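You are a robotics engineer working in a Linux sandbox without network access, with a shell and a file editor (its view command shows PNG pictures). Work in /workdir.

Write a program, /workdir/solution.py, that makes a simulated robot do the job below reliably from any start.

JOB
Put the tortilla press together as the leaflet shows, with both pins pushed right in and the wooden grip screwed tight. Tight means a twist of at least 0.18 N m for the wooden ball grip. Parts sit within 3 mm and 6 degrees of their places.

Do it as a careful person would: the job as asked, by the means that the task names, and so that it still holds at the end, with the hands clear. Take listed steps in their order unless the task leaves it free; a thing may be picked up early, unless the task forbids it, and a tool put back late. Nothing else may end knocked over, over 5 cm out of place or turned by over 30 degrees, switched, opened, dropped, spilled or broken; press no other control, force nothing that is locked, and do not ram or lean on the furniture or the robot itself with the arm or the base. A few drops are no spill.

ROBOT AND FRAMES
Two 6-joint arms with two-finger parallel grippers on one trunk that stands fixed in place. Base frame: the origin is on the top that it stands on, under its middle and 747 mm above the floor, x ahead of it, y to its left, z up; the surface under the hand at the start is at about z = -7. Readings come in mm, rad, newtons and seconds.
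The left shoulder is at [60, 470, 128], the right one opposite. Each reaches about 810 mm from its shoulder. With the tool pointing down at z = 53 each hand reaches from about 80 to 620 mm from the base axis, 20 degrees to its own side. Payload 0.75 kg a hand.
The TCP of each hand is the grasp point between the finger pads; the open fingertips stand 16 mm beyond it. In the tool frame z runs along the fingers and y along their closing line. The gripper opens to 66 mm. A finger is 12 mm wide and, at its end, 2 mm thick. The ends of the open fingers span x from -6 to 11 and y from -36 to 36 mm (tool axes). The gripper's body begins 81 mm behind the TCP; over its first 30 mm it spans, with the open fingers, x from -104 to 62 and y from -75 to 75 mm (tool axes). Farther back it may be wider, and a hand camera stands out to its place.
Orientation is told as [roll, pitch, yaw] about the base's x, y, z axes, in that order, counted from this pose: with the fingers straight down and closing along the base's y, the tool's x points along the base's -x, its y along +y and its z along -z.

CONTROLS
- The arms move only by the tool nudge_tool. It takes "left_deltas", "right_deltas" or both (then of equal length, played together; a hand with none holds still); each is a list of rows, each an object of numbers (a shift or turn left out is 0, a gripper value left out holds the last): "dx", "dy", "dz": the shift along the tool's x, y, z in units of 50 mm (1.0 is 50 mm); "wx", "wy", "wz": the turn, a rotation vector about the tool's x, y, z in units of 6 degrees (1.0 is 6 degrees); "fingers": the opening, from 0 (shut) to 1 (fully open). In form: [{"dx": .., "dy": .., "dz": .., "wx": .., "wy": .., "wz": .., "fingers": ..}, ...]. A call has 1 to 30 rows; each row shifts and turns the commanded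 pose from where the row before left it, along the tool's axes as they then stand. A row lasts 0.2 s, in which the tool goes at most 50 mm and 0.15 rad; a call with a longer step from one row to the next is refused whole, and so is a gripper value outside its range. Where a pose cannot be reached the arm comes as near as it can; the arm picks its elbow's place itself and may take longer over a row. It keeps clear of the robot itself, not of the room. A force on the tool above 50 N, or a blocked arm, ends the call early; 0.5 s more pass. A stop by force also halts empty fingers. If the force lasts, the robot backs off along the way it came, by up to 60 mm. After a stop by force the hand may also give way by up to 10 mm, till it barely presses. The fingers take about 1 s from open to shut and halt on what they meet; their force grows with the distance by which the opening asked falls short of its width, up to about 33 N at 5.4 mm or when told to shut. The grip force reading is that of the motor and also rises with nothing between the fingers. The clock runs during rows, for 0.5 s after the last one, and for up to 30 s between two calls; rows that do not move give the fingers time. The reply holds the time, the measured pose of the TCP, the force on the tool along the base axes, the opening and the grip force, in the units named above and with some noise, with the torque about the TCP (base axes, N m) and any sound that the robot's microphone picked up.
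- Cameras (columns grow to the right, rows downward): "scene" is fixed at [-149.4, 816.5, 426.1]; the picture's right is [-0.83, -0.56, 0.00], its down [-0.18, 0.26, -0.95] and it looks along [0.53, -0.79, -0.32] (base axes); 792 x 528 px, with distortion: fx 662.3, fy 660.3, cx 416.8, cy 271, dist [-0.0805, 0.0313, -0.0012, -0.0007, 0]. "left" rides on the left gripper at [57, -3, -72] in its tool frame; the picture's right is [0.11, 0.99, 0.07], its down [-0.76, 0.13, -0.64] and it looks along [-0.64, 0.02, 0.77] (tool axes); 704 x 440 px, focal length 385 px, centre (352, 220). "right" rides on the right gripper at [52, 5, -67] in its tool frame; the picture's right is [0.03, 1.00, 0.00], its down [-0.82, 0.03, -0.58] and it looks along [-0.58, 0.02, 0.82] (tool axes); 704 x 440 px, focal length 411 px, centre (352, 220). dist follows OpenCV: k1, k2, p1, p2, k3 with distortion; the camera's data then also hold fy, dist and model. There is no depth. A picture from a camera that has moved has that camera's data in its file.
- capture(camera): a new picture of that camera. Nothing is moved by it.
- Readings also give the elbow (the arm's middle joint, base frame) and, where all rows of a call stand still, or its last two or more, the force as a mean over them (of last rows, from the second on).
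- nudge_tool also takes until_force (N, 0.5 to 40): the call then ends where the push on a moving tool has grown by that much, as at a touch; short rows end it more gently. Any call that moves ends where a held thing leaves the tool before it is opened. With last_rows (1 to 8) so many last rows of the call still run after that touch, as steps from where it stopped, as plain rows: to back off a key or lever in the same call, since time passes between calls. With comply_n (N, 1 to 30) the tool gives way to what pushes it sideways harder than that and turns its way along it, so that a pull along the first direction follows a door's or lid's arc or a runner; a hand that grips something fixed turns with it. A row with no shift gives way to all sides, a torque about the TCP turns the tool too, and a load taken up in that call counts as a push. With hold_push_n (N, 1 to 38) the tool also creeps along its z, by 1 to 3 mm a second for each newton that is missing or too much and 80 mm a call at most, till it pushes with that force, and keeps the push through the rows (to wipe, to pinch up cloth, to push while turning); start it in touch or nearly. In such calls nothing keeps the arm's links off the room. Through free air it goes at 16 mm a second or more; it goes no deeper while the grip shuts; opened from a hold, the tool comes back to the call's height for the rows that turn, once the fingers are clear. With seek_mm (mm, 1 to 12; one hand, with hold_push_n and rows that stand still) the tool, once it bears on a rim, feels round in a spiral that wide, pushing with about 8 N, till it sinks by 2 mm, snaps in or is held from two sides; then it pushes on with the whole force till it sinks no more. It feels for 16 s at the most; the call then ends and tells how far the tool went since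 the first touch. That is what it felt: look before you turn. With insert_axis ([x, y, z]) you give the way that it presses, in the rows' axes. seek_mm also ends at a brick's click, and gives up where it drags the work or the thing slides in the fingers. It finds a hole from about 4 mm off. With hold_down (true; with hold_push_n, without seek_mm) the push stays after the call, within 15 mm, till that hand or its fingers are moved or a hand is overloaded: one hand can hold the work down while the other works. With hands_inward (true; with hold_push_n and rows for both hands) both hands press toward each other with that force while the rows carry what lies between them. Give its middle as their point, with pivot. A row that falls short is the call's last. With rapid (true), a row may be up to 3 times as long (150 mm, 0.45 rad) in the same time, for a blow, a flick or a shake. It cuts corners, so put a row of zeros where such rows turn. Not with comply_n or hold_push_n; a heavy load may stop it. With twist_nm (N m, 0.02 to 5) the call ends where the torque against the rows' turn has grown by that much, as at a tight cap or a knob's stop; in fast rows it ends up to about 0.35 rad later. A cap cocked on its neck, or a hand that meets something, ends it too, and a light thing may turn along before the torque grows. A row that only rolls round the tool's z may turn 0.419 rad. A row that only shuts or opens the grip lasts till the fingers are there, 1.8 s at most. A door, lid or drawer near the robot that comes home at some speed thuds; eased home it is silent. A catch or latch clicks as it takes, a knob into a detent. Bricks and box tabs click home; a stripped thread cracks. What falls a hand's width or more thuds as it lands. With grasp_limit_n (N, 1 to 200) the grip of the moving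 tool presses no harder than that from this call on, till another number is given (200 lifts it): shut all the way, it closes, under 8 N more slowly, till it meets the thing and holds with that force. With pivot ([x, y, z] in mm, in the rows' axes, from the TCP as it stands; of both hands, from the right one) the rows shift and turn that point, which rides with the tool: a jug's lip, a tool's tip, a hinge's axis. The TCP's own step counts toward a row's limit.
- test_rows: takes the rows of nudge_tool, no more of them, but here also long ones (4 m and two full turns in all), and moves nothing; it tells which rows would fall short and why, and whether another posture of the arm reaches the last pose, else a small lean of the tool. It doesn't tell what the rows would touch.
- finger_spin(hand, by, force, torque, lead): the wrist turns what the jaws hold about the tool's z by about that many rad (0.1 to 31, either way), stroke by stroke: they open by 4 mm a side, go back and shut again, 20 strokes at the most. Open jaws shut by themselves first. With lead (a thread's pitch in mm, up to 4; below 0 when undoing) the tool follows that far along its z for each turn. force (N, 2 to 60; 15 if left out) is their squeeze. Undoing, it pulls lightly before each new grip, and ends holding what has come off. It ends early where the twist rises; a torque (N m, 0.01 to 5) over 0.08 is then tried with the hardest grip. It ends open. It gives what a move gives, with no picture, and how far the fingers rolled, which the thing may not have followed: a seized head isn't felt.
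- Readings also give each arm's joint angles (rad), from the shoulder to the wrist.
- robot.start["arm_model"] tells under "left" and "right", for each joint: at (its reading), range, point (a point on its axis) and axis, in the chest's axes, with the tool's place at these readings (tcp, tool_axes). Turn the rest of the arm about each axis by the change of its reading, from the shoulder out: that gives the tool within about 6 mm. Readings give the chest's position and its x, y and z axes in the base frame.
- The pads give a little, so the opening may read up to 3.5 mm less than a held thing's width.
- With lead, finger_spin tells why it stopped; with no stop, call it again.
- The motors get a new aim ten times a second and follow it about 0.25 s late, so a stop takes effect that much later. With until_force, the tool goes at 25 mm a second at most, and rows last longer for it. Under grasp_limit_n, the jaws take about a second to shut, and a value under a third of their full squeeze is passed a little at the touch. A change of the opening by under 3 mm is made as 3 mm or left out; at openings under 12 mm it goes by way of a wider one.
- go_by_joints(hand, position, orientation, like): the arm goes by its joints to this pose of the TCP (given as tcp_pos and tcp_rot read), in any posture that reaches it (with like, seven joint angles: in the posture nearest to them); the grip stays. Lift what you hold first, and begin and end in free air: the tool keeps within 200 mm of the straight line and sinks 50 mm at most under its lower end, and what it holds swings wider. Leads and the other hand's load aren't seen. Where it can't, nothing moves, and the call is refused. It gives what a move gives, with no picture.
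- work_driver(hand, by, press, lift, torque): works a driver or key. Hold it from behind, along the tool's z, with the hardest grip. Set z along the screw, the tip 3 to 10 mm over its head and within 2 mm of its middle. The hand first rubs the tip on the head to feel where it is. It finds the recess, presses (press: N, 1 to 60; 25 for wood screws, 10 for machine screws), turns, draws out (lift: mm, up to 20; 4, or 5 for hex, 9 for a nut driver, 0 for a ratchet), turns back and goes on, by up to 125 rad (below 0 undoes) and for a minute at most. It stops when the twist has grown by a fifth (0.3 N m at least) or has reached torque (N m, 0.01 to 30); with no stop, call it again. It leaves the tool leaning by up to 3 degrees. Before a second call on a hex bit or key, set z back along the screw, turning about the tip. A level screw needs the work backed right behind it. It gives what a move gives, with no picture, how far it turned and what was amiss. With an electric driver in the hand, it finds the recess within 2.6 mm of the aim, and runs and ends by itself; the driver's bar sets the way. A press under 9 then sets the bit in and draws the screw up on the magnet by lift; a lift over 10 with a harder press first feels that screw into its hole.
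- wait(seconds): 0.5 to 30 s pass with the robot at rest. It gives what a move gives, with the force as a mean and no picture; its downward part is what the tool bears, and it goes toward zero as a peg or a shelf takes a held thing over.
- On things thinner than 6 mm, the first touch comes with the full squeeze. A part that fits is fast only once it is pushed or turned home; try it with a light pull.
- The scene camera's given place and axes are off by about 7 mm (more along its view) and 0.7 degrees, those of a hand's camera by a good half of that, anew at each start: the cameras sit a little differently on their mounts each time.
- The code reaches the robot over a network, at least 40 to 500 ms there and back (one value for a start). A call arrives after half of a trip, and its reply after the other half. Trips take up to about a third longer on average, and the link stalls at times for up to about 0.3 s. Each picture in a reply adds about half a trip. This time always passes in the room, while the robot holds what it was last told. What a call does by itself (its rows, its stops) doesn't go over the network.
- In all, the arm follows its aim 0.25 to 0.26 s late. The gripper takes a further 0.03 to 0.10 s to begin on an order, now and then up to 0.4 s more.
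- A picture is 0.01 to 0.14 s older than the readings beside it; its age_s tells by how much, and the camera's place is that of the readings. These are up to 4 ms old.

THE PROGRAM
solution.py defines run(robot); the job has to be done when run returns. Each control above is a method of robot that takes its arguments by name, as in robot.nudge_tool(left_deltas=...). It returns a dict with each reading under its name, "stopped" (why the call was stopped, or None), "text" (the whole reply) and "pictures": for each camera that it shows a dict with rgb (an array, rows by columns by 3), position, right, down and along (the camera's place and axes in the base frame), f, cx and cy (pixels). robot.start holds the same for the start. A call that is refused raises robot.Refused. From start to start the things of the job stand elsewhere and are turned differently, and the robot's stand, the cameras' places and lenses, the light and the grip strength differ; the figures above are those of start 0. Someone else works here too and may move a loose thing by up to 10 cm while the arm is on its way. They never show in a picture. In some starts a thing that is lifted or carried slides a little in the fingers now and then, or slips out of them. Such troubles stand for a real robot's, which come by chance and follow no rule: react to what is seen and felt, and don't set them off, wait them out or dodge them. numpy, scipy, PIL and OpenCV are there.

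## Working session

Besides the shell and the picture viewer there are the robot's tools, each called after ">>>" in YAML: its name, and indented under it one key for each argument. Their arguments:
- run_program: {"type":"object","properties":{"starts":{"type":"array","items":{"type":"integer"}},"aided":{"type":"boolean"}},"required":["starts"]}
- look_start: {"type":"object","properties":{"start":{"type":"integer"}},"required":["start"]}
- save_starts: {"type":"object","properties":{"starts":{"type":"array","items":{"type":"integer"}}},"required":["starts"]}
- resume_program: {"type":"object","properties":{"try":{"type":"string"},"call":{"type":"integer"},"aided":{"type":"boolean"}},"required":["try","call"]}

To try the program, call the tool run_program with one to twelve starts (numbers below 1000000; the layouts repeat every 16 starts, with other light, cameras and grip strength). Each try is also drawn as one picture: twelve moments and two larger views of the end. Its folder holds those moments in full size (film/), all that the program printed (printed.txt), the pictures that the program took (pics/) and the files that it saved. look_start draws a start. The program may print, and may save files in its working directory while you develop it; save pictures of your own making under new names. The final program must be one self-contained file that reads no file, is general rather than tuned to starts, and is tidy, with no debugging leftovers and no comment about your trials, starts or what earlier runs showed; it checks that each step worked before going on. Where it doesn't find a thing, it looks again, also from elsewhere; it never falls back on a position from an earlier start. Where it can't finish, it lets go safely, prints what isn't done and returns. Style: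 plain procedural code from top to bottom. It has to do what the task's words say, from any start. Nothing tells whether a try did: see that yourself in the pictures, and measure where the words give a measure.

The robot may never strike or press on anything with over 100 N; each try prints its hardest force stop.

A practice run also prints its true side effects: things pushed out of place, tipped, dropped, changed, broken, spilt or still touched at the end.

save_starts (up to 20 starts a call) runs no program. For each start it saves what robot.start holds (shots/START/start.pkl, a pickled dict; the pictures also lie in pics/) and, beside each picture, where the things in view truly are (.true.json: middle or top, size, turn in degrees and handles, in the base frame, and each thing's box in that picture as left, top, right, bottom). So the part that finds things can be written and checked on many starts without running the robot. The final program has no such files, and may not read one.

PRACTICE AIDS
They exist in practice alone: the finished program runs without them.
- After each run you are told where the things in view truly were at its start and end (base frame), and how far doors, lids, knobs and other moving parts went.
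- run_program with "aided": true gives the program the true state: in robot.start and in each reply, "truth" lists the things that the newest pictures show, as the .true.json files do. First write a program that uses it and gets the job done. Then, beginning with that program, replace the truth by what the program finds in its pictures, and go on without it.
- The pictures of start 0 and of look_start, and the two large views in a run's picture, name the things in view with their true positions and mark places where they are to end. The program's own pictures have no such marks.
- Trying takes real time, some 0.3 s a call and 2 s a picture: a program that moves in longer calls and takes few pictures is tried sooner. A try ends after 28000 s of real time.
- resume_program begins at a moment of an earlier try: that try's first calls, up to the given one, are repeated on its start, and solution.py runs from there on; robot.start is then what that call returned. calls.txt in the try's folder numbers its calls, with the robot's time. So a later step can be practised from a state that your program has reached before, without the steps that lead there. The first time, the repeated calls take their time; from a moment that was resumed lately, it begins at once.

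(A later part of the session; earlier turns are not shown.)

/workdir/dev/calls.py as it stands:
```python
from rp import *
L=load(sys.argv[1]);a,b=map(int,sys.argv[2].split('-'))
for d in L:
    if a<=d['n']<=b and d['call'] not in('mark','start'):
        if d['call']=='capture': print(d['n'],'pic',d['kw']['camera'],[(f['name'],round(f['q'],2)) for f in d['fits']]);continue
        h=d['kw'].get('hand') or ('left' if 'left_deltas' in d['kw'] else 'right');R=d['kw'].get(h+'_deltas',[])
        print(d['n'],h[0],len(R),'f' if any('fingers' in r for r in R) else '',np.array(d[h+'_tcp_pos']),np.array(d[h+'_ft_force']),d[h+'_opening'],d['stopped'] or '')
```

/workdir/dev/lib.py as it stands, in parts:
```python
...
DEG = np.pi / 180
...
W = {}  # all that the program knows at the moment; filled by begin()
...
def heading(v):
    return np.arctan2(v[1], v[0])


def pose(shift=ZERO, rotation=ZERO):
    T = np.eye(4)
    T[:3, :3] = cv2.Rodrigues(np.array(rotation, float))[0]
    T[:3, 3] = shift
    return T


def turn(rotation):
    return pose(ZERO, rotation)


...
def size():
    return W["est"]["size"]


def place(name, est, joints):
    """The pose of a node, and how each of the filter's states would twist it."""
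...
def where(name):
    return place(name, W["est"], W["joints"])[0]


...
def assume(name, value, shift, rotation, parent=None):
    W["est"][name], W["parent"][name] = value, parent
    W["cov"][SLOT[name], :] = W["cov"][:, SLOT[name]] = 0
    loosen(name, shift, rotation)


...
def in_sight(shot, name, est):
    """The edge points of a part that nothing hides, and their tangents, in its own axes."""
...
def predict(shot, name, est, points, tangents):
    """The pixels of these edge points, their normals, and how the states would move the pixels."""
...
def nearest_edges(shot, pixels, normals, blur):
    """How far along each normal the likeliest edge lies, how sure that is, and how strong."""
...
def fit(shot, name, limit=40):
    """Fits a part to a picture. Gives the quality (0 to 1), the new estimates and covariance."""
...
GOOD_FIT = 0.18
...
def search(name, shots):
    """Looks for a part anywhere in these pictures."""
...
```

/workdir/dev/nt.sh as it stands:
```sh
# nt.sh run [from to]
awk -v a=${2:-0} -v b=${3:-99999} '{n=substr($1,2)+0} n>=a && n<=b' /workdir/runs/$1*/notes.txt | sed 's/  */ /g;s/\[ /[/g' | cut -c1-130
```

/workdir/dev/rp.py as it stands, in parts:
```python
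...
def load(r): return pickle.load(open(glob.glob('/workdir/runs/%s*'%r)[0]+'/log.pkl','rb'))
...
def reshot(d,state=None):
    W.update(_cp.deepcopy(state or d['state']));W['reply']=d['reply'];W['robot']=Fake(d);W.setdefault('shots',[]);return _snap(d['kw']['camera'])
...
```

View /workdir/runs/031_start43/film.png

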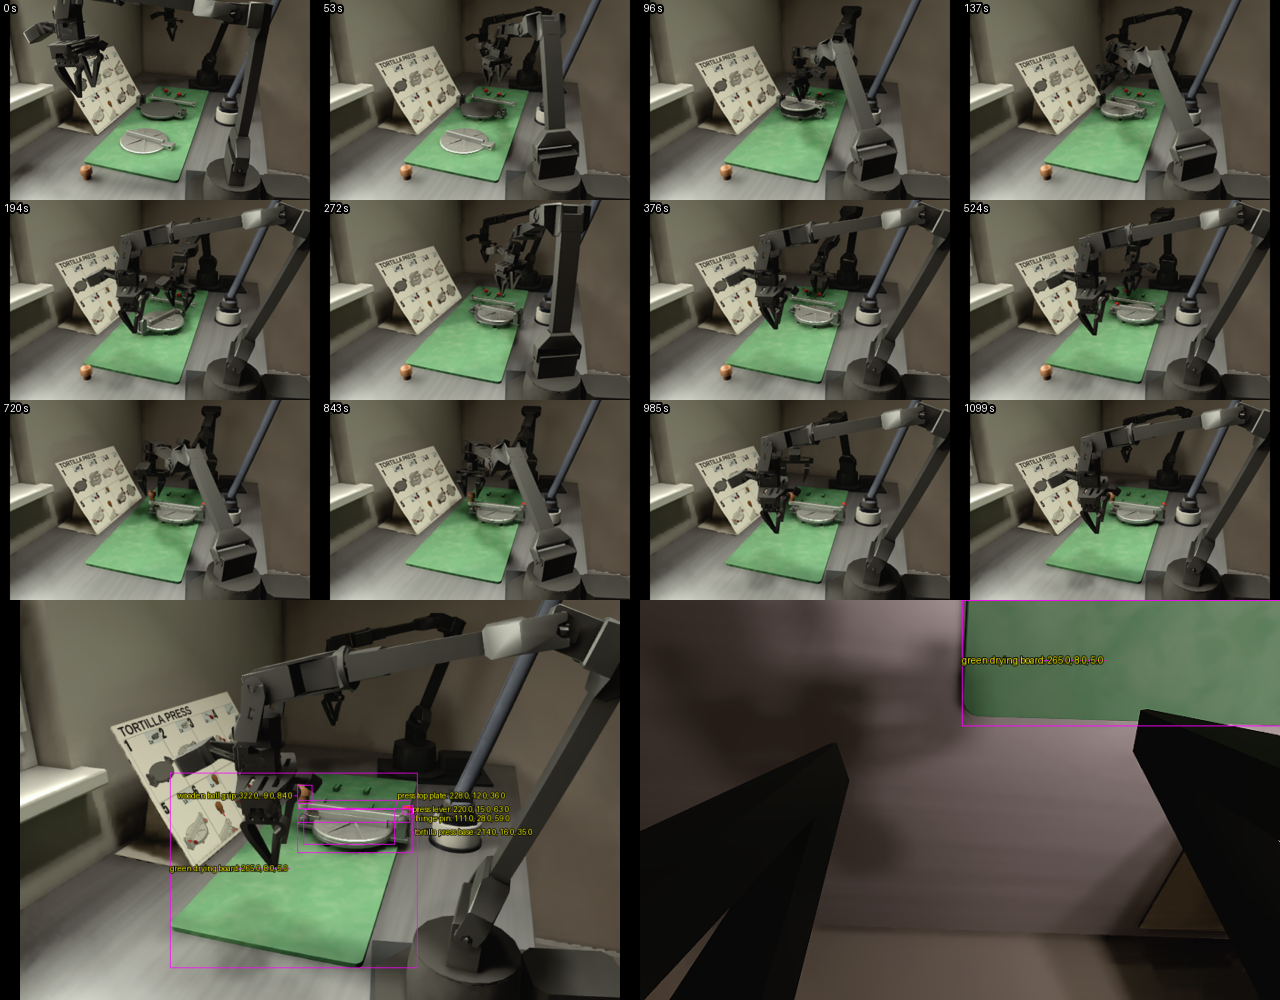

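```bash
cd /workdir/dev; cp p[0-9]_*.py ../old/; sh nt.sh 031_start44
```

```text
[23] == base known t=55
[39] closed on plate 0.70 [-1.5 0.7 1.3]
[41] == plate held t=85
[48] not seen 48 base 0.00
[55] not seen 54 base 0.15
[55] not seen 55 base 0.00
[55] between [-0.4 0.8 10.4]
[68] lies plate True [0.7 0.1 0.6] [-0. -0.1 1.1]
[68] == plate t=116
[77] slide [275.3 -3.9 4.8] 472 ('right', -98, 6, array([241.4, 62.7]), -81) 85
[86] closed on base 1.30 [-0. -0.1 0.8]
[106] lies plate True [-1. 0.4 0.7] [0.3 -0.1 -1.2]
[106] slid [229.4 68.5 -77.8]
[106] slide [229.4 68.5 -77.8] 119 ('left', 103, 8, array([239.4, 38.5]), -108) 7
[116] closed on base 1.60 [0.4 1.1 0.9]
[137] lies plate True [1. 0.4 0.9] [0.2 -0.1 -1.5]
[137] slid [237. 36.3 -107.4]
[152] closed on first pin -1.40 [-0.6 0.1 -0.1]
[154] == first pin held t=283
[172] entered [4.1 -0.3 -1.4]
[174] push [-42.3 -0.1 -1.4] 13 [237.2 38. -106.9]
[176] push [-38.1 0.1 -1.5] 11 [237.4 38. -106.8]
[178] push [-34.2 0.1 -0.9] 11 [237.2 38. -106.8]
[180] push [-29.9 -0. -1.1] 11 [237.2 38.1 -106.8]
[182] push [-23.6 -0.2 -1. ] 11 [237.1 37.1 -106.9]
[184] push [-16.8 -0.1 -1.2] 12 [237.1 37.9 -106.9]
[186] push [-9.1 -0.1 -1.1] 12 [237.3 38.2 -106.8]
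[188] push [-4.8 -0.4 -0.8] 14 [238.3 39.2 -105.8]
[190] push [-4.1 -0.7 -1.7] 15 [240.1 41.4 -103.9]
[190] hold down [-36.2 45.5 31. ] 21
[197] held [-35.2 47. 34. ] [1.6 -0.6 27.6]
[200] push [0.4 -0.4 -1.6] 16 [240.1 41.9 -103.5]
[202] push [0.6 0.1 -2.3] 22 [240.2 42.1 -103.7]
[211] checked first pin [-0.6 0.2 0.4]
[211] == first pin t=356
[232] closed on lever 0.50 [-0.2 -1.2 -1.7]
[234] == lever held t=396
[250] closed on lever 0.70 [-0.1 0.5 0.6]
[254] == handed over t=432
[261] not seen 261 base 0.00
[265] not seen 265 base 0.00
[265] between [-0.6 2.9 10.5]
[272] lies lever True [3.4 0.2 0.7] [-0.4 1.7 3. ]
[272] == setback t=454
[284] lies plate True [0.3 0.4 1. ] [0.1 -0.1 -1.3]
[284] == base known t=481
[299] closed on lever 0.70 [-0.3 0.5 0.9]
[301] == lever held t=517
[319] between [2.5 2.2 22.5]
[325] not seen 325 base 0.00
[325] between [-2.1 -1.2 11.5]
[332] not seen 332 base 0.00
[332] between [-1.1 1. 10.3]
[339] lies lever True [-0.2 0.3 0.2] [-0.2 5.6 -2.6]
[339] == setback t=559
[352] lies plate True [-1.3 0.3 1. ] [0.2 -0.1 -0.7]
[352] == base known t=589
[366] closed on lever 1.00 [-0.2 0.2 -1.2]
[368] == lever held t=620
[380] between [-0.1 -1. 11.6]
[385] lies lever True [-0.7 -0.1 -0.2] [0. 2.1 0.1]
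[385] == lever t=641
[401] closed on second pin -1.40 [1.1 -1.2 0.8]
[403] == second pin held t=675
[417] entered [4.2 -0.5 -0.5]
[419] push [-42. 0.1 -1.5] 13 [239.8 42.2 -103.5]
[421] push [-37.8 0.2 -1.2] 12 [239.7 42.4 -103.5]
[423] push [-36.8 0.3 -1.2] 14 [239.7 43.7 -104.7]
[425] push [-36. 0.6 -1.8] 14 [239.7 45.5 -105.9]
[425] hold down [-53.8 -14.5 31. ] 8
[430] held [-53.4 -17.7 33.4] [-0.6 -0.1 31.5]
[433] push [-32.6 0.3 -1.3] 15 [239.7 45.9 -106.3]
[435] push [-28.6 0.6 -1.7] 16 [239.6 45.9 -106.3]
[437] push [-28.6 0.6 -2.3] 21 [239.6 46.1 -106.3]
[439] push [-28.8 0.7 -1.3] 25 [238.1 46.8 -108.2]
[441] push [-28.7 0.9 -1.5] 24 [236.8 47.7 -109.6]
[443] push [-28.9 0.7 -1. ] 24 [235.2 48.8 -111.6]
[445] push [-28.9 1.1 -1.7] 25 [233.5 49.6 -113.8]
[447] push [-29. 1. -1.8] 23 [232.3 50.8 -115.5]
[449] push [-28.9 1.2 -2.2] 24 [231. 51.7 -117.4]
[451] push [-28.7 1.3 -2.1] 18 [229.4 53.2 -119.7]
[475] entered [4. 0.4 -1. ]
[477] push [-42.4 0.3 -1.4] 12 [229. 53.1 -120.2]
[479] push [-38.6 0.4 -0.8] 10 [228.9 54. -120.8]
[481] push [-37.6 0.8 -2. ] 14 [229.3 54.2 -121.3]
[483] push [-37.3 0.9 -2. ] 13 [229.5 56.3 -123. ]
[483] hold down [-53.8 -14.5 31. ] -4
[489] held [-54.4 -15.2 32.9] [-2.8 3.7 37.3]
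[492] push [-35. 0.8 -1.7] 15 [229.5 57.1 -123.2]
[494] push [-31.4 1. -1.9] 15 [229.7 56.9 -123.3]
[496] push [-29. 1. -1.9] 20 [229.6 57.1 -123.3]
[498] push [-29. 1.3 -2. ] 23 [229. 57.9 -124.5]
[500] push [-29.2 1. -1.3] 17 [228.2 59.4 -125.8]
[502] push [-29. 1.3 -1.7] 23 [227. 60.1 -127.5]
[504] push [-29.1 1.3 -1.9] 21 [226.3 61.9 -129.1]
[506] push [-29.1 1. -1.1] 22 [225.3 63.2 -130.9]
[508] push [-29.1 1.1 -1.4] 20 [224.5 64.5 -132.1]
[510] push [-29.1 1.1 -1.4] 23 [223.7 65.6 -133.7]
[512] push [-29.1 1.1 -1.3] 22 [223.3 66.9 -134.9]
[520] == setback t=819
[536] lies plate True [1. 0.6 1. ] [0.1 -0. 0.9]
[536] == base known t=849
[542] slide [223.7 67.5 -135.2] 221 ('left', -95, 8, array([233.7, -42.5]), -80) 221
[552] closed on base 1.10 [0.3 -0.9 0. ]
[573] lies plate True [0.4 -0.2 0.9] [0.1 -0. 0.8]
[573] slid [226.1 -45.3 -81.4]
[573] slide [226.1 -45.3 -81.4] 63 None 63
[590] closed on lever -13.60 [-0.1 -1.3 0.7]
[591] == setback t=967
[597] == end t=977
[597] cpu 72 s
```

```bash
cd /workdir/dev; cat rp.py; python3 calls.py 031_start44 211-256 | cut -c1-150
```

```text
import sys,glob,pickle;sys.path.insert(0,'/workdir/dev')
import lib
from lib import *
from lib import _snap,_see,_cp,_TC,_TN
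def load(r): return pickle.load(open(glob.glob('/workdir/runs/%s*'%r)[0]+'/log.pkl','rb'))
class Fake:
    def __init__(s,d): s.d=d
    def capture(s,camera): return {'pictures':{camera:{**s.d['picture'],'rgb':cv2.imdecode(s.d['picture']['rgb'],1)}}}
def reshot(d,state=None):
    W.update(_cp.deepcopy(state or d['state']));W['reply']=d['reply'];W['robot']=Fake(d);W.setdefault('shots',[]);return _snap(d['kw']['camera'])
def overlay(shot,fits,z=1):
    im=cv2.resize(((shot['rgb'][:,:,::-1]/255.)**.6*255).astype(np.uint8),None,fx=z,fy=z,interpolation=cv2.INTER_CUBIC);P=[]
    for name,est,ok in fits:
        e=in_sight(shot,name,est)
        if len(e[0]):
            P=predict(shot,name,est,*e)[0]
            for u in P: cv2.circle(im,tuple((((u+.5)*z-.5)*8).round().astype(int).tolist()),8,((255,255,0) if name!='base' else (0,255,255)) if ok else (255,0,255),-1,cv2.LINE_AA,3)
    return np.ascontiguousarray(im[::-1,::-1]),((np.array([703,439])-np.median(P,0))*z if len(P) else np.array([352,220])*z)
def sheet(ims,cols,out='/tmp/m.png'):
    while len(ims)%cols: ims.append(ims[0]*0)
    cv2.imwrite(out,np.vstack([np.hstack(ims[i:i+cols]) for i in range(0,len(ims),cols)]))
def label(im,t): cv2.putText(im,t,(3,14),0,.45,(0,0,0),3);cv2.putText(im,t,(3,14),0,.45,(255,255,255),1);return im
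if __name__=='__main__':
    # rp.py zoom run:a-b run:n ...   zoom<=1 whole picture; >1 crop round the last fitted part
    z=float(sys.argv[1]);ims=[]
    for a in sys.argv[2:]:
        r,ns=a.split(':');L=load(r)
        for n in ns.split(','):
          n,_,xy=n.partition('@');lo,hi=int(n.split('-')[0]),int(n.split('-')[-1])
          for d in L:
            if d['call']=='capture' and lo<=d['n']<=hi:
                s=reshot(d)
                if d['fits']: W['parent']=d['fits'][-1]['parent']
                im,c=overlay(s,[(f['name'],f['est'],f['ok']) for f in d['fits']],max(z,1))
                if xy: c=np.array(list(map(float,xy.split('x'))))*z
                im=cv2.resize(im,None,fx=z,fy=z,interpolation=cv2.INTER_AREA) if z<=1 else cv2.getRectSubPix(im,(400,340),tuple(map(float,c)))
                ims.append(label(im,'%s:%d %s '%(r,d['n'],s['hand'][0])+' '.join('%s %.2f'%(f['name'][:3],f['q']) for f in d['fits'])))
    sheet(ims,min(len(ims),max(1,1450//ims[0].shape[1])))
__all__=[k for k in globals() if not k.startswith('__')]
211 pic right [('base', 0.37), ('first pin', 0.38)]
212 r 10  [ 386.  -281.3  139.1] [4.7 1.9 0.5] 65.9 
213 pic right []
214 r 15  [355.5 -86.6 148.2] [-4.2 -5.3 -1.7] 65.9 
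215 pic right []
216 r 3  [356.8 -87.  182.5] [ 1.2  1.  -2.9] 65.9 
217 r 14  [435.4 -96.6 184.5] [-6.8 -5.7 -3.5] 65.9 
218 r 10  [437.2 -95.4  75.8] [0.1 0.9 2.1] 65.9 
219 pic right [('lever', 0.39)]
220 r 2 f [437.4 -95.5  75.3] [ 0.3 -0.3  1.2] 26.9 
221 r 7  [ 429.7 -100.5   22.2] [0.9 0.7 0.7] 26.9 
222 r 5  [429.8 -99.8  21.6] [ 0.6  0.7 -2.5] 26.9 
223 r 5  [431.2 -98.   30.2] [ 2.1  0.6 -1.7] 26.9 
224 r 2  [431.5 -97.2  30.1] [-4.1 -3.9 -0.6] 26.9 
225 r 2  [432.1 -96.8  30.1] [-3.3 -3.8  0. ] 26.9 
226 r 2  [431.7 -97.2  28.1] [1.1 0.4 2. ] 26.9 
227 r 3  [431.2 -97.7  21.8] [-4.8 -4.4 -0.6] 26.9 
228 r 3  [431.7 -97.3  18.1] [-6.  -5.   0.7] 26.9 
229 r 1  [431.5 -98.   15.1] [-4.7 -3.4  0.6] 26.9 
230 r 1  [431.3 -98.2  15.1] [ 0.5  0.7 -1. ] 26.9 
231 r 1  [431.  -98.2  15.1] [-0.1  0.2 -1.3] 26.9 
232 r 2 f [432.  -98.2  15.1] [4.6 5.6 0.2] 13.8 
233 r 5  [430.6 -99.2  42.5] [-0.3  0.3 -3.6] 13.8 
234 pic right [('lever', 0.22)]
235 r 7  [431.2 -99.  156.5] [-1.5 -1.4 -2.6] 13.8 
236 r 16  [326.    4.1 240.6] [5.9 5.8 0.6] 13.4 
237 l 2 f [296.5 401.3 165.3] [ 3.2 -1.6  1. ] 65.6 
238 l 25  [290.2  59.5 294.7] [-2.2  4.7 -3.2] 65.6 
239 pic right [('lever', 0.36)]
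240 pic left [('lever', 0.37)]
241 l 2  [286.6  36.3 282.1] [-1.1  5.2 -2.3] 65.6 
242 pic left [('lever', 0.38)]
243 l 2 f [286.9  35.9 281.8] [-1.2  5.7 -3.3] 27.8 
244 l 5  [288.9  17.1 264.4] [-0.2  4.2 -1.7] 27.8 
245 l 2  [288.7  15.1 262.7] [-1.6  4.4 -0.9] 27.8 
246 l 3  [288.3  11.9 258.8] [-1.3  5.4 -2.2] 27.8 
247 l 3  [288.5   8.  255.6] [-2.6  4.6 -2.5] 27.8 
248 l 3  [288.6   5.8 251.5] [-1.4  5.3 -1.5] 27.8 
249 l 1  [287.8   4.9 250.9] [-1.4  6.  -2.6] 27.8 
250 l 2 f [288.6   3.9 251.9] [-2.1  6.3 -0.8] 14.4 
251 r 2 f [324.8   4.4 243.8] [6.6 5.5 1.7] 39.7 
252 r 7  [363.  -39.1 285. ] [-7.7 -4.6 -2.3] 39.7 
253 r 15  [ 298.6 -395.1  168.8] [2.7 1.2 0.8] 39.7 
254 pic left [('lever', 0.38)]
255 l 12  [244.2  44.  100.6] [ 0.5 -1.2  1.3] 14.4 
256 l 1  [244.4  43.4  96.4] [-0.5 -0.7  0.8] 14.4 
```

```bash
cd /workdir/dev; python3 rp.py 1 031_start44:213,215,219,239,240,254
```

```text
(no output)
```

View /tmp/m.png

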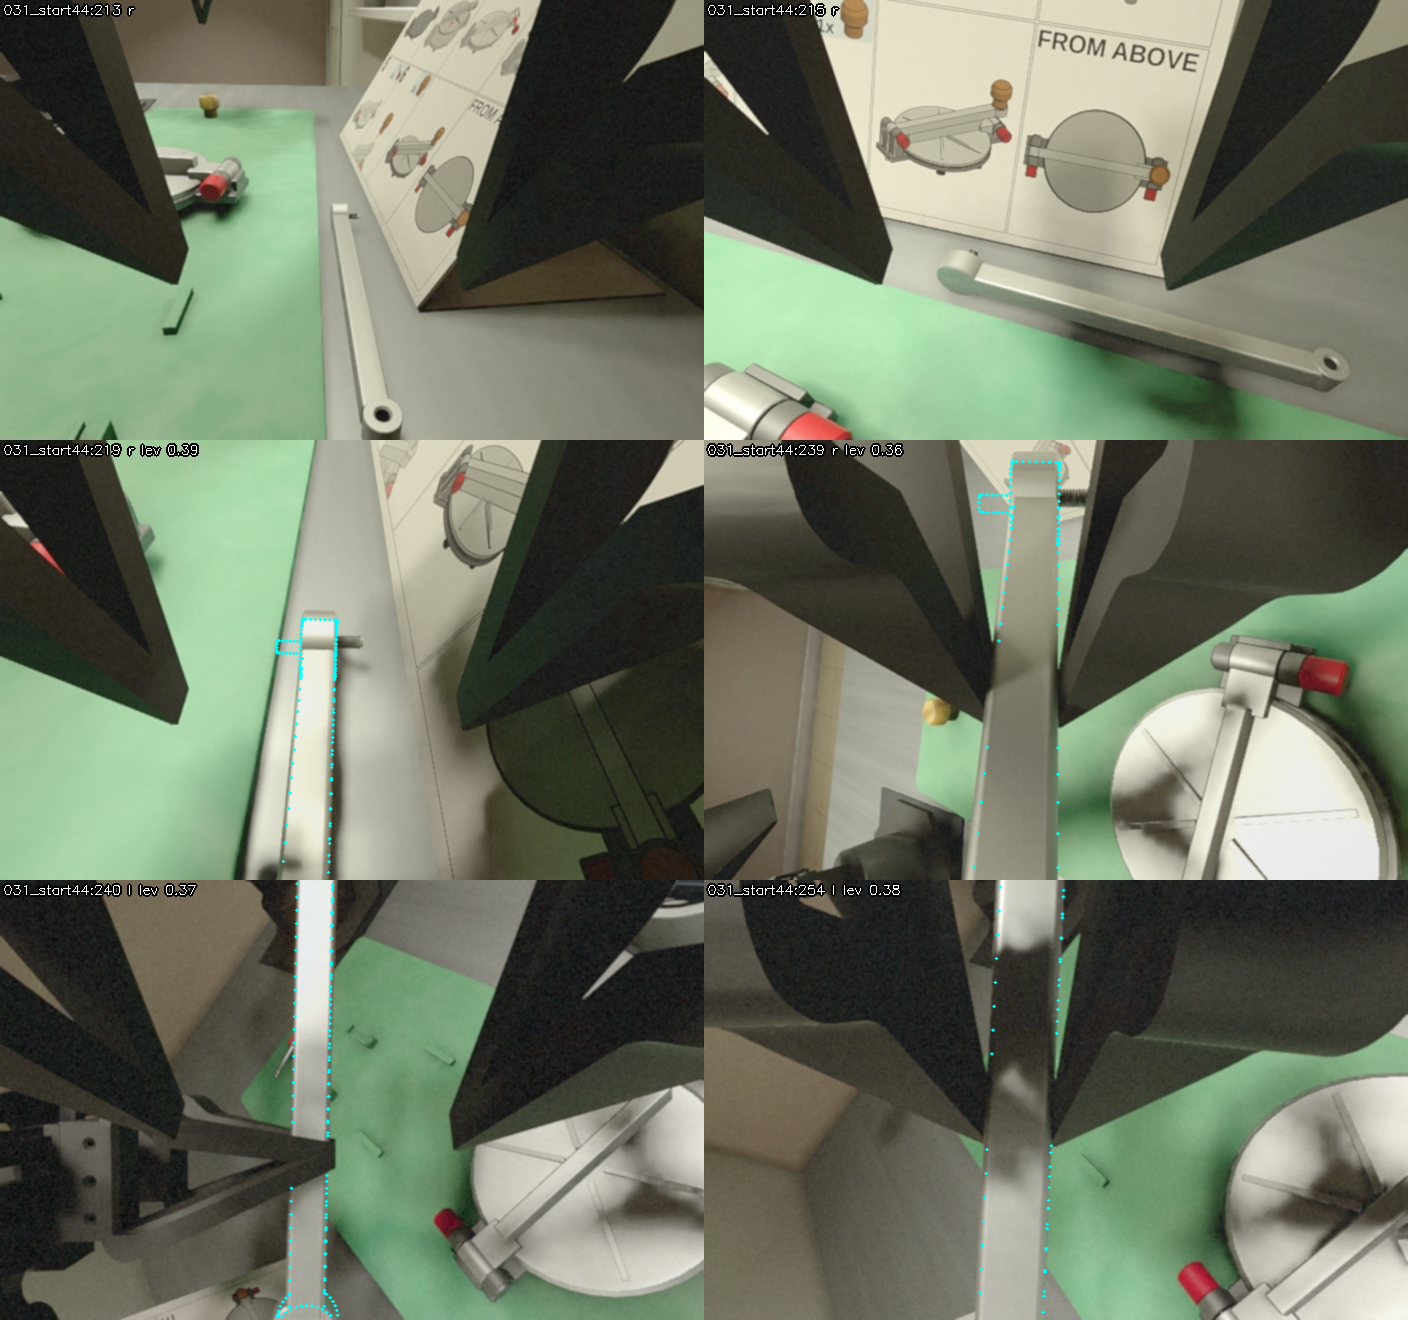

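```bash
cd /workdir/dev; cat > o_flip.py <<'E'
from rp import *
import time
def trial(run,ns):
    L=load(run); ds=[d for d in L if d['call']=='capture' and d['n'] in ns]
    shots=[reshot(d) for d in ds]
    ok=search('lever',shots); T=where('lever'); print(run,ns,ok,T[:3,3],T[2,:3].round(2))
    st=_cp.deepcopy(ds[-1]['state'])
    for k in range(4):
      for e in range(2):
        W.update(_cp.deepcopy(st))
        c=size()*np.array([0,102.7,-2.15])
        G=T@pose(c,k*np.pi/2*Y)@turn(e*np.pi*Z)@pose(-c)
        assume('lever',G,(3,5,3),(0.02,0.05,0.02)); out=[];p=0
        for s in shots:
            q,est,cov=fit(s,'lever')
            if q>GOOD_FIT: W['est'],W['cov']=est,cov; p+=(q-0.8*GOOD_FIT)*np.sqrt(len(in_sight(s,'lever',est)[0]))
        for s in shots:
            ed=in_sight(s,'lever',W['est'])
            if len(ed[0])<5: continue
            px,n,_=predict(s,'lever',W['est'],*ed); st_=nearest_edges(s,px,n,1.2)[2]
            y,z=ed[0][:,1],ed[0][:,2]
            out.append([(round(float(st_[m].mean()),2) if m.any() else 0,int(m.sum())) for m in ((y>10)&(y<188),y<10,(y>188)&(z<5.5),z>5.5)])
        print('  ',k,e,round(p,1),out)
if __name__=='__main__':
  for a in sys.argv[1:]:
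    r,n=a.split(':'); trial(r,list(map(int,n.split(','))))
E
python3 calls.py 031_start44 284-290 | cut -c1-100; python3 calls.py 031_start44 352-358 | cut -c1-100;  python3 o_flip.py 031_start44:213,215
```

```text
284 pic right [('base', 0.42), ('plate', 0.38)]
285 r 17  [ 297.9 -393.7  164.7] [3.1 1.4 0.1] 65.6 
286 l 19  [216.7 154.2 170.7] [-2.8  3.2 -0.9] 36.5 
287 l 2 f [216.6 153.6 170.3] [-2.8  3.9 -1.8] 65.9 
288 pic left []
289 l 14  [248.8  68.9 202.5] [-1.9  5.  -1.5] 65.9 
290 pic left []
352 pic left [('base', 0.27), ('plate', 0.4)]
353 l 14  [215.4 149.7 182.6] [ 2.3 -3.9  0.8] 65.9 
354 pic left []
355 l 14  [245.3  57.2 195.2] [-1.4  5.2 -1.8] 65.9 
356 pic left []
357 l 28  [251.1  35.6 121.8] [-2.5  6.2 -1.2] 65.9 
358 pic left [('lever', 0.37)]
031_start44 [213, 215] True [ 422.9 -235.8    3.9] [-1.  0. -0.]
   0 0 10.3 [[(0.61, 108), (0.52, 65), (0.26, 61), (0.36, 33)], [(0.58, 108), (0.41, 66), (0.36, 63), (0.27, 20)]]
   0 1 5.5 [[(0.61, 108), (0.16, 71), (0.19, 76), (0.02, 37)], [(0.55, 108), (0.08, 67), (0.11, 62), (0.03, 18)]]
   1 0 6.0 [[(0.61, 108), (0.13, 41), (0.07, 67), (0.02, 2)], [(0.59, 108), (0.1, 67), (0.13, 63), (0.01, 8)]]
   1 1 6.6 [[(0.63, 107), (0.29, 67), (0.16, 60), (0.27, 9)], [(0.57, 108), (0.05, 66), (0.11, 62), (0.2, 9)]]
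   2 0 6.3 [[(0.33, 107), (0.44, 60), (0.25, 64), (0.35, 42)], [(0.58, 108), (0.15, 65), (0.21, 68), (0.1, 49)]]
   2 1 4.6 [[(0.57, 107), (0.17, 63), (0.3, 60), (0.06, 46)], [(0.39, 108), (0.06, 65), (0.13, 67), (0.02, 41)]]
   3 0 5.3 [[(0.63, 108), (0.17, 58), (0.04, 71), (0.09, 49)], [(0.59, 108), (0.11, 67), (0.12, 67), (0.05, 41)]]
   3 1 6.2 [[(0.62, 107), (0.28, 66), (0.14, 68), (0.13, 48)], [(0.57, 108), (0.16, 67), (0.12, 65), (0.14, 41)]]
```

```bash
cd /workdir/dev; cat > /tmp/a.py <<'E'
import sys;sys.path.insert(0,'/workdir/dev')
from rp import *
L=load('031_start44')
for d in L:
    if d['call']=='capture' and d['n'] in (213,215,219,234):
        s=reshot(d); print(d['n'],where('lever').round(2), size())
ds=[d for d in L if d['call']=='capture' and d['n'] in (213,215)]
shots=[reshot(d) for d in ds]
f0=lib.fit
def f1(s,n,limit=40):
    T=where(n); r=f0(s,n,limit); 
    print(limit,T[:3,3],T[2,:3].round(1),round(heading(T[:3,1])/DEG),round(r[0],2), place(n,r[1],W['joints'])[0][:3,3]); return r
lib.fit=f1
search('lever',shots)
E
python3 /tmp/a.py
```

```text
213 [[   1.     0.1   -0.   398.1]
 [  -0.1    1.     0.  -237.3]
 [   0.    -0.     1.    17.5]
 [   0.     0.     0.     1. ]] 1.0347784268403835
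215 [[   1.     0.1   -0.   398.1]
 [  -0.1    1.     0.  -237.3]
 [   0.    -0.     1.    17.5]
 [   0.     0.     0.     1. ]] 1.0347784268403835
219 [[   0.     0.1   -1.   416.2]
 [  -0.     1.     0.1 -236.9]
 [   1.     0.     0.     4.8]
 [   0.     0.     0.     1. ]] 1.0343766338679088
234 [[   0.1    0.1   -1.   415. ]
 [  -0.     1.     0.1 -239. ]
 [   1.     0.     0.1   32.9]
 [   0.     0.     0.     1. ]] 1.0338426666830072
9 [ 398.1 -237.4   17.5] [ 0. -0.  1.] 82 0.38 [ 402.1 -237.2   22.2]
40 [ 402.1 -237.2   22.2] [ 0. -0.  1.] 83 0.21 [ 404.2 -243.1   24.6]
9 [ 398.1 -237.4   17.5] [ 0. -0.  1.] 82 0.3 [ 415.  -237.1   13.5]
40 [ 415.  -237.1   13.5] [-0. -0.  1.] 83 0.29 [ 416.7 -236.6   12.5]
9 [419.5  -6.8  20.5] [0. 0. 1.] -95 0.18 [426.6 -17.8  16.4]
40 [426.6 -17.8  16.4] [-0. -0.  1.] -96 0.35 [429.7 -15.5  12.1]
9 [ 400.5 -223.2   20.5] [0. 0. 1.] 85 0.22 [ 412.9 -228.    17.6]
40 [ 412.9 -228.    17.6] [-0. -0.  1.] 83 0.25 [ 416.9 -228.3   14.6]
9 [419.5  -6.8  16.4] [-1.  0.  0.] -95 0.21 [434.9 -15.5  14.3]
40 [434.9 -15.5  14.3] [-1. -0.  0.] -96 0.28 [436.9 -14.6  13.3]
9 [ 400.5 -223.2   16.4] [-1.  0.  0.] 85 0.27 [ 418.5 -230.1   10. ]
40 [ 418.5 -230.1   10. ] [-1. -0. -0.] 83 0.47 [ 422.9 -235.8    3.9]
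9 [419.5  -6.8  16.4] [1. 0. 0.] -95 0.25 [439.2 -17.4  13.7]
40 [439.2 -17.4  13.7] [ 1. -0. -0.] -95 0.32 [440.9 -15.3  12.3]
9 [ 400.5 -223.2   16.4] [1. 0. 0.] 85 0.27 [ 413.6 -233.1   10.2]
40 [ 413.6 -233.1   10.2] [1. 0. 0.] 84 0.34 [ 416.1 -233.4    9.6]
9 [ 400.5 -215.7   20.5] [0. 0. 1.] 85 0.22 [ 405.8 -223.6   10.7]
40 [ 405.8 -223.6   10.7] [ 0.  -0.1  1. ] 81 0.35 [ 406.3 -230.1    5.6]
9 [419.5   0.7  20.5] [0. 0. 1.] -95 0.17 [427.1 -12.9  16.6]
9 [ 400.5 -215.7   16.4] [-1.  0.  0.] 85 0.26 [ 408.2 -226.     7.3]
40 [ 408.2 -226.     7.3] [-1.  -0.1  0. ] 80 0.45 [ 407.5 -231.9    3.6]
9 [419.5   0.7  16.4] [-1.  0.  0.] -95 0.22 [435.6  -9.4  14.2]
40 [435.6  -9.4  14.2] [-1. -0.  0.] -95 0.28 [439.   -7.7  11.1]
9 [ 400.5 -215.7   16.4] [1. 0. 0.] 85 0.24 [ 403.8 -227.2    6.9]
40 [ 403.8 -227.2    6.9] [ 1.  -0.1 -0. ] 81 0.38 [ 402.4 -232.4    5.3]
9 [419.5   0.7  16.4] [1. 0. 0.] -95 0.2 [432.5 -10.3   9.8]
40 [432.5 -10.3   9.8] [ 1.  -0.1 -0. ] -95 0.41 [434.9 -10.4   5.3]
9 [414.5 -46.8  20.5] [0. 0. 1.] -95 0.27 [436.1 -50.8  13.2]
40 [436.1 -50.8  13.2] [ 0. -0.  1.] -95 0.45 [437.5 -50.4  11.7]
9 [ 395.5 -263.2   20.5] [0. 0. 1.] 85 0.23 [ 411.1 -262.6   15. ]
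40 [ 411.1 -262.6   15. ] [-0. -0.  1.] 82 0.31 [ 414.5 -264.9   11.5]
9 [414.5 -46.8  16.4] [-1.  0.  0.] -95 0.27 [433.7 -51.   10.2]
40 [433.7 -51.   10.2] [-1. -0.  0.] -95 0.39 [435.2 -49.5   7. ]
9 [ 395.5 -263.2   16.4] [-1.  0.  0.] 85 0.26 [ 414.1 -260.    11.5]
40 [ 414.1 -260.    11.5] [-1. -0. -0.] 83 0.42 [ 416.5 -260.2    9.8]
9 [414.5 -46.8  16.4] [1. 0. 0.] -95 0.29 [437.6 -47.6  11.4]
40 [437.6 -47.6  11.4] [ 1. -0. -0.] -96 0.38 [438.1 -46.1  11.1]
9 [ 395.5 -263.2   16.4] [1. 0. 0.] 85 0.25 [ 408.7 -261.    12.9]
40 [ 408.7 -261.    12.9] [ 1. -0.  0.] 83 0.42 [ 411.1 -259.8   11.2]
9 [ 395.5 -258.2   20.5] [0. 0. 1.] 85 0.24 [ 410.3 -261.2   16.3]
40 [ 410.3 -261.2   16.3] [-0. -0.  1.] 82 0.3 [ 414.2 -263.5   13. ]
9 [414.5 -41.8  20.5] [0. 0. 1.] -95 0.26 [435.7 -41.1  14.9]
40 [435.7 -41.1  14.9] [ 0. -0.  1.] -95 0.38 [438.  -40.   12.3]
9 [ 395.5 -258.2   16.4] [-1.  0.  0.] 85 0.26 [ 411.9 -260.9   14.4]
40 [ 411.9 -260.9   14.4] [-1. -0. -0.] 83 0.41 [ 415.4 -260.7   11.4]
9 [414.5 -41.8  16.4] [-1.  0.  0.] -95 0.27 [434.1 -46.6  10.4]
40 [434.1 -46.6  10.4] [-1.  -0.1  0. ] -94 0.39 [436.3 -44.9   5.8]
9 [ 395.5 -258.2   16.4] [1. 0. 0.] 85 0.25 [ 409.9 -260.    11.5]
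40 [ 409.9 -260.    11.5] [ 1. -0.  0.] 83 0.43 [ 412.7 -260.8    9.4]
9 [414.5 -41.8  16.4] [1. 0. 0.] -95 0.27 [437.3 -42.   12.9]
40 [437.3 -42.   12.9] [ 1. -0. -0.] -96 0.36 [438.7 -40.8  12. ]
9 [424.5 -34.3  20.5] [0. 0. 1.] -95 0.35 [430.4 -11.3  16.5]
40 [430.4 -11.3  16.5] [-0. -0.  1.] -97 0.19 [427.  -17.6  15. ]
9 [ 405.5 -250.7   20.5] [0. 0. 1.] 85 0.37 [ 402.  -239.6   19.7]
40 [ 402.  -239.6   19.7] [ 0. -0.  1.] 83 0.15 [ 402.2 -234.7   15.4]
9 [424.5 -34.3  16.4] [-1.  0.  0.] -95 0.41 [423.1 -40.1  17.4]
40 [423.1 -40.1  17.4] [-1.   0.1 -0. ] -97 0.21 [427.5 -39.2  18.7]
9 [ 405.5 -250.7   16.4] [-1.  0.  0.] 85 0.47 [ 403.9 -234.7   11.6]
40 [ 403.9 -234.7   11.6] [-1.  0.  0.] 83 0.16 [ 403.2 -233.2   11.9]
9 [424.5 -34.3  16.4] [1. 0. 0.] -95 0.44 [428.4 -38.5  15.8]
40 [428.4 -38.5  15.8] [1. 0. 0.] -97 0.17 [426.8 -33.1  14.1]
9 [ 405.5 -250.7   16.4] [1. 0. 0.] 85 0.41 [ 397.8 -246.7   18.9]
40 [ 397.8 -246.7   18.9] [ 1. -0. -0.] 83 0.17 [ 398.1 -242.9   13.4]
9 [ 405.5 -243.2   20.5] [0. 0. 1.] 85 0.37 [ 402.8 -232.9   22.4]
40 [ 402.8 -232.9   22.4] [ 0. -0.  1.] 83 0.19 [ 404.3 -237.3   25.2]
9 [424.5 -26.8  20.5] [0. 0. 1.] -95 0.36 [429.6 -18.1  14.6]
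40 [429.6 -18.1  14.6] [-0. -0.  1.] -97 0.2 [429.4 -23.3  10.2]
9 [ 405.5 -243.2   16.4] [-1.  0.  0.] 85 0.46 [ 404.2 -231.8   13.1]
40 [ 404.2 -231.8   13.1] [-1.  0.  0.] 83 0.19 [ 404.3 -228.6   11.2]
9 [424.5 -26.8  16.4] [-1.  0.  0.] -95 0.41 [424.  -32.2  17.2]
40 [424.  -32.2  17.2] [-1.   0.1 -0. ] -97 0.19 [426.4 -34.1  22.1]
9 [ 405.5 -243.2   16.4] [1. 0. 0.] 85 0.41 [ 398.1 -244.1   18.7]
40 [ 398.1 -244.1   18.7] [ 1.  -0.1 -0. ] 83 0.19 [ 400.2 -237.3   11.6]
9 [424.5 -26.8  16.4] [1. 0. 0.] -95 0.44 [429.1 -31.1  17.4]
40 [429.1 -31.1  17.4] [1.  0.1 0. ] -97 0.21 [433.1 -31.   19.1]
```

```bash
cd /workdir/dev; sh nt.sh 031_start43 | grep -v "push \[" ; echo;  sh nt.sh 031_start39 | grep -v "push \["
```

```text
[23] == base known t=53
[40] closed on plate 0.40 [-0.4 -1.3 1.4]
[42] == plate held t=85
[49] not seen 49 base 0.00
[54] not seen 54 base 0.00
[54] between [1. 3. 9.2]
[59] lies plate True [-0.5 0.1 0. ] [-0.3 0.3 0.4]
[59] == plate t=106
[65] slide [283.9 -22.6 65.8] 628 ('left', -97, 8, array([223.9, 67.4]), -124) 34
[78] closed on base 1.20 [0.8 -0.5 0.8]
[83] ! stopped in row 9 (left hand): the held thing left the tool; the commanded pose is now the measured one
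[90] not seen 88 base 0.04
[90] not seen 90 base 0.05
[95] lies plate True [0.1 -0.2 0.1] [-0.1 0.2 4.8]
[95] slid [268.5 92.4 140.5]
[95] slide [268.5 92.4 140.5] 485 ('right', 100, 8, array([318.5, 22.4]), -150) 110
[104] closed on base 1.20 [-0.8 1. -1.1]
[109] ! stopped in row 4 (right hand): the held thing left the tool; the commanded pose is now the measured one
[121] lies plate True [-0.2 -0.9 0.3] [-0.2 0.2 2.7]
[121] slid [296.9 56.3 173.1]
[121] slide [296.9 56.3 173.1] 303 ('left', -101, 8, array([226.9, 46.3]), -107) 1
[131] closed on base 1.20 [0.1 0. -0.8]
[152] lies plate True [0.2 -4.4 0.4] [-0.2 0. 7.3]
[152] == setback t=284
[161] == base known t=301
[175] closed on plate 0.40 [0.4 0.7 1.3]
[177] == plate held t=329
[184] not seen 184 base 0.00
[193] not seen 193 base 0.00
[193] between [-0. 1.9 13. ]
[199] lies plate True [-0.7 0.3 0.3] [0.2 -0. 0.4]
[199] == plate t=352
[215] blocked (7, 7) [0.8 -0. 13.2] [3. 3.5 0.7]
[224] blocked (2.5, 2.5) [-1. 0.7 13.7] [-5.2 -10.9 16. ]
[236] closed on first pin -1.50 [0.8 5.2 1.1]
[238] == first pin held t=403
[255] entered [3.4 0. 0.1]
[281] checked first pin [-1. -0.1 0.3]
[281] == first pin t=444
[285] slide [216.5 33.1 -117.1] 10 ('left', -101, 5, array([221.2, 13.8]), -101) 1
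[296] closed on base 1.40 [-0.9 0. 0.8]
[314] lies plate True [0. -0.2 0.5] [0.1 -0.1 0.1]
[314] slid [210.6 13.9 -101.3]
[329] closed on lever 1.00 [-0.3 0.4 0.5]
[331] == lever held t=536
[346] between [-0.4 -0.1 9. ]
[351] lies lever True [-0.1 -0.5 0.7] [-0.1 2.5 -0.7]
[351] == lever t=560
[366] closed on second pin -1.50 [1.2 0.2 0.7]
[368] == second pin held t=591
[391] entered [3.9 0.1 0.2]
[415] checked second pin [-1.5 -0.7 0.3]
[415] == second pin t=643
[420] lies plate True [-0.4 -0.3 0.6] [0. -0. 0.3]
[420] lies lever True [-1.2 -0.6 1.1] [-0.1 2.7 0.2]
[432] closed on grip -1.60 [-0.6 0.3 1.2]
[434] == grip held t=680
[441] not seen 440 base 0.00
[444] not seen 443 base 0.00
[451] not seen 450 base 0.00
[451] on stud [-0.7 0.1 4.2] [-0.2 -2.7] [-0.9 0.2 43.2]
[451] == on stud t=703
[456] not seen 456 base 0.00
[456] stroke True [-0.8 -0. 4.2] [213.6 15.9 -103.3]
[472] not seen 472 base 0.00
[472] stroke True [-0.8 -0. 3.7] [213.6 16.2 -103.4]
[479] not seen 479 base 0.00
[479] stroke True [-0.8 0. 3. ] [213.5 16.6 -103.3]
[486] not seen 486 base 0.00
[486] stroke True [-0.8 -0. 2.4] [213.3 16.5 -103.3]
[496] not seen 496 base 0.00
[496] stroke True [-0.9 -0.3 2. ] [212.9 16.5 -103. ]
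[503] stroke True [-1. -0.6 0.9] [213.4 15.1 -102.8]
[509] ! stopped in row 17 (left hand): the torque grew by the amount asked; the commanded pose is now the measured one
[514] twist 17 0.15 0.06
[519] twist 24 0.22 0.06
[524] twist 200 0.35 0.06
[527] stroke False [-1. -0.9 0.4] [213.7 14.5 -102.3]
[528] == grip t=847
[533] lies plate True [0.8 0. 0.5] [0.1 -0.1 0.1]
[533] lies lever True [-0.1 0.3 -0.1] [0.1 2.3 2.1]
[533] in line plate 0.95
[533] in line lever -6.24
[544] closed on lever 1.40 [0.4 0.2 0.3]
[557] lies plate True [0.7 -0. 0.4] [0.1 -0.1 0.1]
[557] lies lever True [-0. 0.3 -1.1] [0.3 -0.7 0.9]
[557] in line plate 0.87
[557] in line lever -2.63
[566] closed on lever 1.40 [0.1 1.2 0.8]
[577] lies plate True [0.6 -0.1 0.4] [0.1 -0.1 0.2]
[577] lies lever True [0.3 0.4 -0.8] [0.1 -1. 0.5]
[577] in line plate 0.93
[577] in line lever -1.12
[579] checked first pin [-2. 0.1 0.5]
[581] checked first pin [-1.9 0.1 0.6]
[581] == setback t=931
[590] lies plate True [-0.3 -0.3 0.6] [0. -0. 0.3]
[590] lies lever True [-0.1 0.2 -0.4] [0.1 -0.9 0.3]
[590] == base known t=947
[603] closed on first pin -1.50 [1.3 -0.9 0.7]
[604] == first pin held t=973
[615] checked first pin [-0.6 -0.2 0.5]
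[615] == first pin t=985
[619] lies plate True [-0.4 -0. 0.4] [0. -0. 0.3]
[619] lies lever True [0.3 0.3 -0.8] [0.2 -1. 0.7]
[619] in line plate 0.43
[619] in line lever -1.91
[628] closed on lever 1.40 [-0.1 0.1 0.3]
[642] lies plate True [-0.2 0. 0.5] [0. -0. 0.2]
[642] lies lever True [-0.8 0.2 -0.8] [0.2 -0.9 0.5]
[642] in line plate 0.35
[642] in line lever -2.32
[655] closed on lever 1.40 [0.1 -0.7 -1.1]
[666] lies plate True [-0.3 0. 0.4] [0. -0. 0.3]
[666] lies lever True [-0.6 0.3 -0.6] [0.1 -0.7 0.5]
[666] in line plate 0.36
[666] in line lever -2.07
[676] closed on lever 1.40 [-0.2 0.5 -0.6]
[684] lies plate True [-0.2 0. 0.5] [0. -0.1 0.3]
[684] lies lever True [-0.7 0.4 -0.4] [0. -0.9 0.1]
[684] in line plate 0.38
[684] in line lever -0.90
[686] checked first pin [-0.7 -0.2 0.5]
[688] checked second pin [-0.6 -0.2 0.1]
[689] == end t=1099
[689] cpu 65 s

[23] == base known t=52
[37] closed on plate 0.50 [0.8 1.1 1.2]
[39] == plate held t=74
[46] not seen 46 base 0.00
[56] not seen 56 base 0.00
[56] between [-0. 1. 12.]
[63] lies plate True [0.8 -0. 0.5] [-0.3 -0.1 0.3]
[63] == plate t=99
[68] slide [311.3 -23.2 -80.4] 149 ('left', -103, 8, array([281.3, 16.8]), -115) 1
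[78] closed on base 1.20 [0.8 -0.2 0.2]
[99] lies plate True [-0.7 0.8 0.5] [-0.1 -0. 0.1]
[99] slid [282.9 17.7 -114.4]
[112] closed on first pin -1.40 [-1.2 -0.6 1.3]
[114] == first pin held t=187
[134] entered [3.7 -0.4 -1.5]
[160] checked first pin [-0.4 -0.1 0.5]
[160] == first pin t=229
[176] closed on lever 0.80 [-0.7 0.5 -0.1]
[178] == lever held t=254
[179] ! stopped in row 4 (right hand): the held thing left the tool; the commanded pose is now the measured one
[179] == setback t=256
[192] lies plate True [-0.7 0.7 0.5] [-0.1 -0. 0. ]
[192] == base known t=276
[210] closed on lever 0.80 [-0.4 0.5 1.1]
[212] == lever held t=311
[217] not seen 217 base 0.00
[232] not seen 232 base 0.00
[232] between [-1.7 0.8 13.9]
[245] lies lever True [0.4 2.1 -0.1] [0.5 1.3 -1.1]
[245] == setback t=342
[256] lies plate True [-1.3 0.7 0.5] [-0. 0. 0.2]
[256] == base known t=365
[274] closed on lever 0.80 [-0.4 0.1 0.2]
[276] == lever held t=399
[281] not seen 281 base 0.00
[288] not seen 288 base 0.00
[288] between [-0.2 -0.1 9.9]
[301] lies lever True [0.7 0.5 -0.6] [0.7 1. -1.1]
[301] == lever t=421
[317] closed on second pin -1.70 [0.2 -0.4 -0.1]
[319] == second pin held t=451
[338] entered [4. 0.2 0.9]
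[362] checked second pin [-0.2 -0.2 0.2]
[362] == second pin t=491
[366] lies plate True [0.9 0.8 0.9] [-0. -0. 0.]
[366] lies lever True [-1.1 -0.6 -0.5] [0.3 0.7 -1.4]
[381] closed on grip 0.30 [0.5 -0.7 -0.5]
[383] == grip held t=523
[398] closed on grip -1.20 [-0.1 0.2 1.2]
[402] == handed over t=556
[420] on stud [0.1 0.7 3.2] [-0.4 -0.4] [-0.3 -0.7 32.1]
[420] == on stud t=576
[425] stroke True [-0.1 0.7 2.6] [286.1 22.3 -112.8]
[437] stroke True [0. 0.7 1.9] [285.9 23.2 -113.1]
[443] stroke True [0. 0.7 1.1] [285.9 23.4 -113. ]
[450] stroke True [0.1 0.7 0.1] [285.8 23.7 -113.1]
[457] twist 17 0.03 0.06
[462] twist 24 0.03 0.06
[465] stroke True [0.1 0.8 -0.8] [285.9 23.8 -113.1]
[468] ! stopped in row 7 (right hand): the torque grew by the amount asked; the commanded pose is now the measured one
[473] twist 17 0.20 0.06
[478] twist 24 0.26 0.06
[483] twist 200 0.51 0.06
[486] stroke False [0.1 0.7 -1. ] [285.8 24. -113.1]
[487] == grip t=684
[493] lies plate True [0.3 0.7 0.9] [-0.1 -0.1 0.3]
[493] lies lever True [0.2 0.1 0.1] [-0. -0.9 -3.4]
[493] in line plate 0.93
[493] in line lever 10.65
[502] closed on lever 1.20 [0.1 0.7 1.1]
[518] lies plate True [1. 0.7 0.7] [-0.1 -0.1 -0.1]
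[518] lies lever True [-0.5 0.2 0.4] [-0.1 0.1 0.3]
[518] in line plate 0.78
[518] in line lever -1.50
[520] checked first pin [-1.2 -0.3 0.4]
[522] checked second pin [-0.2 -0.2 0.2]
[523] == end t=742
[523] cpu 60 s
```

```bash
cd /workdir/dev; sh nt.sh 031_start32 | grep -v "push \["
```

```text
[23] == base known t=60
[39] closed on plate 0.50 [-0.2 -2.5 1.9]
[41] == plate held t=93
[48] not seen 48 base 0.00
[53] not seen 53 base 0.00
[53] between [0.9 0.9 15.7]
[60] not seen 60 base 0.00
[60] between [0.6 0.8 8.7]
[65] lies plate True [0.5 -0.1 1.2] [0.1 -0.2 0.4]
[65] == plate t=127
[70] slide [283. -44.9 -79.8] 146 ('left', -95, 8, array([243. , 15.1]), -110) 10
[84] closed on base 1.00 [0. 0.7 -1.2]
[105] lies plate True [1.1 0.6 1. ] [-0. 0.1 0. ]
[105] slid [241.2 11.5 -110.6]
[121] closed on first pin -1.50 [1.7 1.3 0.8]
[123] == first pin held t=235
[141] entered [4. -0.1 1.5]
[145] hold down [-35. 44. 30.] 18
[152] held [-33.7 44.5 33.1] [3.8 -2. 26. ]
[183] checked first pin [-0.4 -0.1 0.3]
[183] == first pin t=318
[187] slide [244.7 15.3 -108.1] 4 None 4
[201] closed on lever 0.60 [0.8 -0.6 0.2]
[203] == lever held t=359
[219] between [-0.7 -0.2 10.2]
[232] lies lever True [0.4 -0.1 0.9] [0.6 0.7 -0.2]
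[232] == lever t=398
[247] closed on second pin -1.50 [-0.2 -0.6 1.1]
[249] == second pin held t=432
[266] entered [3.3 0. -0.1]
[272] hold down [-52. -14. 30.] 6
[278] held [-50.1 -11.4 32.7] [-5.3 5.4 36.4]
[304] checked second pin [-0.5 0.2 0.2]
[304] == second pin t=512
[310] lies plate True [-0. 0.4 1. ] [0. 0.1 0.6]
[310] lies lever True [1.3 -0.4 0.6] [0. 1.2 -0.7]
[310] slide [246.2 18.1 -111.6] 24 ('left', 67, 6, array([246.5, 33.1]), -104) 0
[323] closed on lever 0.60 [0.9 1.2 0.4]
[343] lies plate True [1. 0.7 0.9] [-0.1 0.1 0.4]
[343] lies lever True [-0.5 -0.6 -0.2] [0.1 1. 5. ]
[343] slid [246.6 30.7 -103.9]
[358] closed on grip -1.40 [-0.3 -0.9 0. ]
[360] == grip held t=615
[373] not seen 373 base 0.18
[383] not seen 383 base 0.00
[383] on stud [0.2 0.2 3.6] [-0.7 -1.3] [-0.8 0.6 32.6]
[383] == on stud t=643
[388] stroke True [0.2 0.2 3.1] [248.2 30.5 -104. ]
[399] stroke True [0. 0.5 2.3] [248.3 30.4 -103.9]
[408] stroke True [-0.2 0.8 1.3] [248.3 30.2 -103.9]
[419] stroke True [0. 0.9 0.2] [248.3 30. -104. ]
[429] twist 17 0.07 0.05
[434] twist 24 0.04 0.05
[437] stroke True [0.2 0.8 -0.5] [248.3 29.8 -104. ]
[445] ! stopped in row 3 (left hand): the torque grew by the amount asked; the commanded pose is now the measured one
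[450] twist 17 0.23 0.05
[455] twist 24 0.25 0.05
[460] twist 200 0.31 0.05
[463] stroke False [-0.3 1.1 -0.7] [249.1 29.7 -104.1]
[464] == grip t=785
[469] lies plate True [0.5 0.6 0.8] [-0.1 0.1 0.6]
[469] lies lever True [-0.3 0.5 0.3] [-0.3 1.4 4.5]
[469] in line plate 1.68
[469] in line lever -12.78
[479] closed on lever 1.00 [-0.2 -0.9 1.2]
[489] lies plate True [0.8 0.5 0.7] [-0.1 0.1 0.5]
[489] lies lever True [0.4 0.1 -0.1] [0.2 0.7 0.8]
[489] in line plate 1.84
[499] closed on plate 1.00 [-0.5 0.1 -0.9]
[510] lies plate True [0.9 0.6 1.2] [-0. 0. 0.2]
[510] lies lever True [-0.4 0. 0. ] [0.2 0.7 -0.3]
[510] in line plate 1.31
[510] in line lever 0.54
[512] checked first pin [-0.8 -0.3 0.3]
[514] checked second pin [-0.2 -0.2 0.1]
[515] == end t=877
[515] cpu 56 s
```

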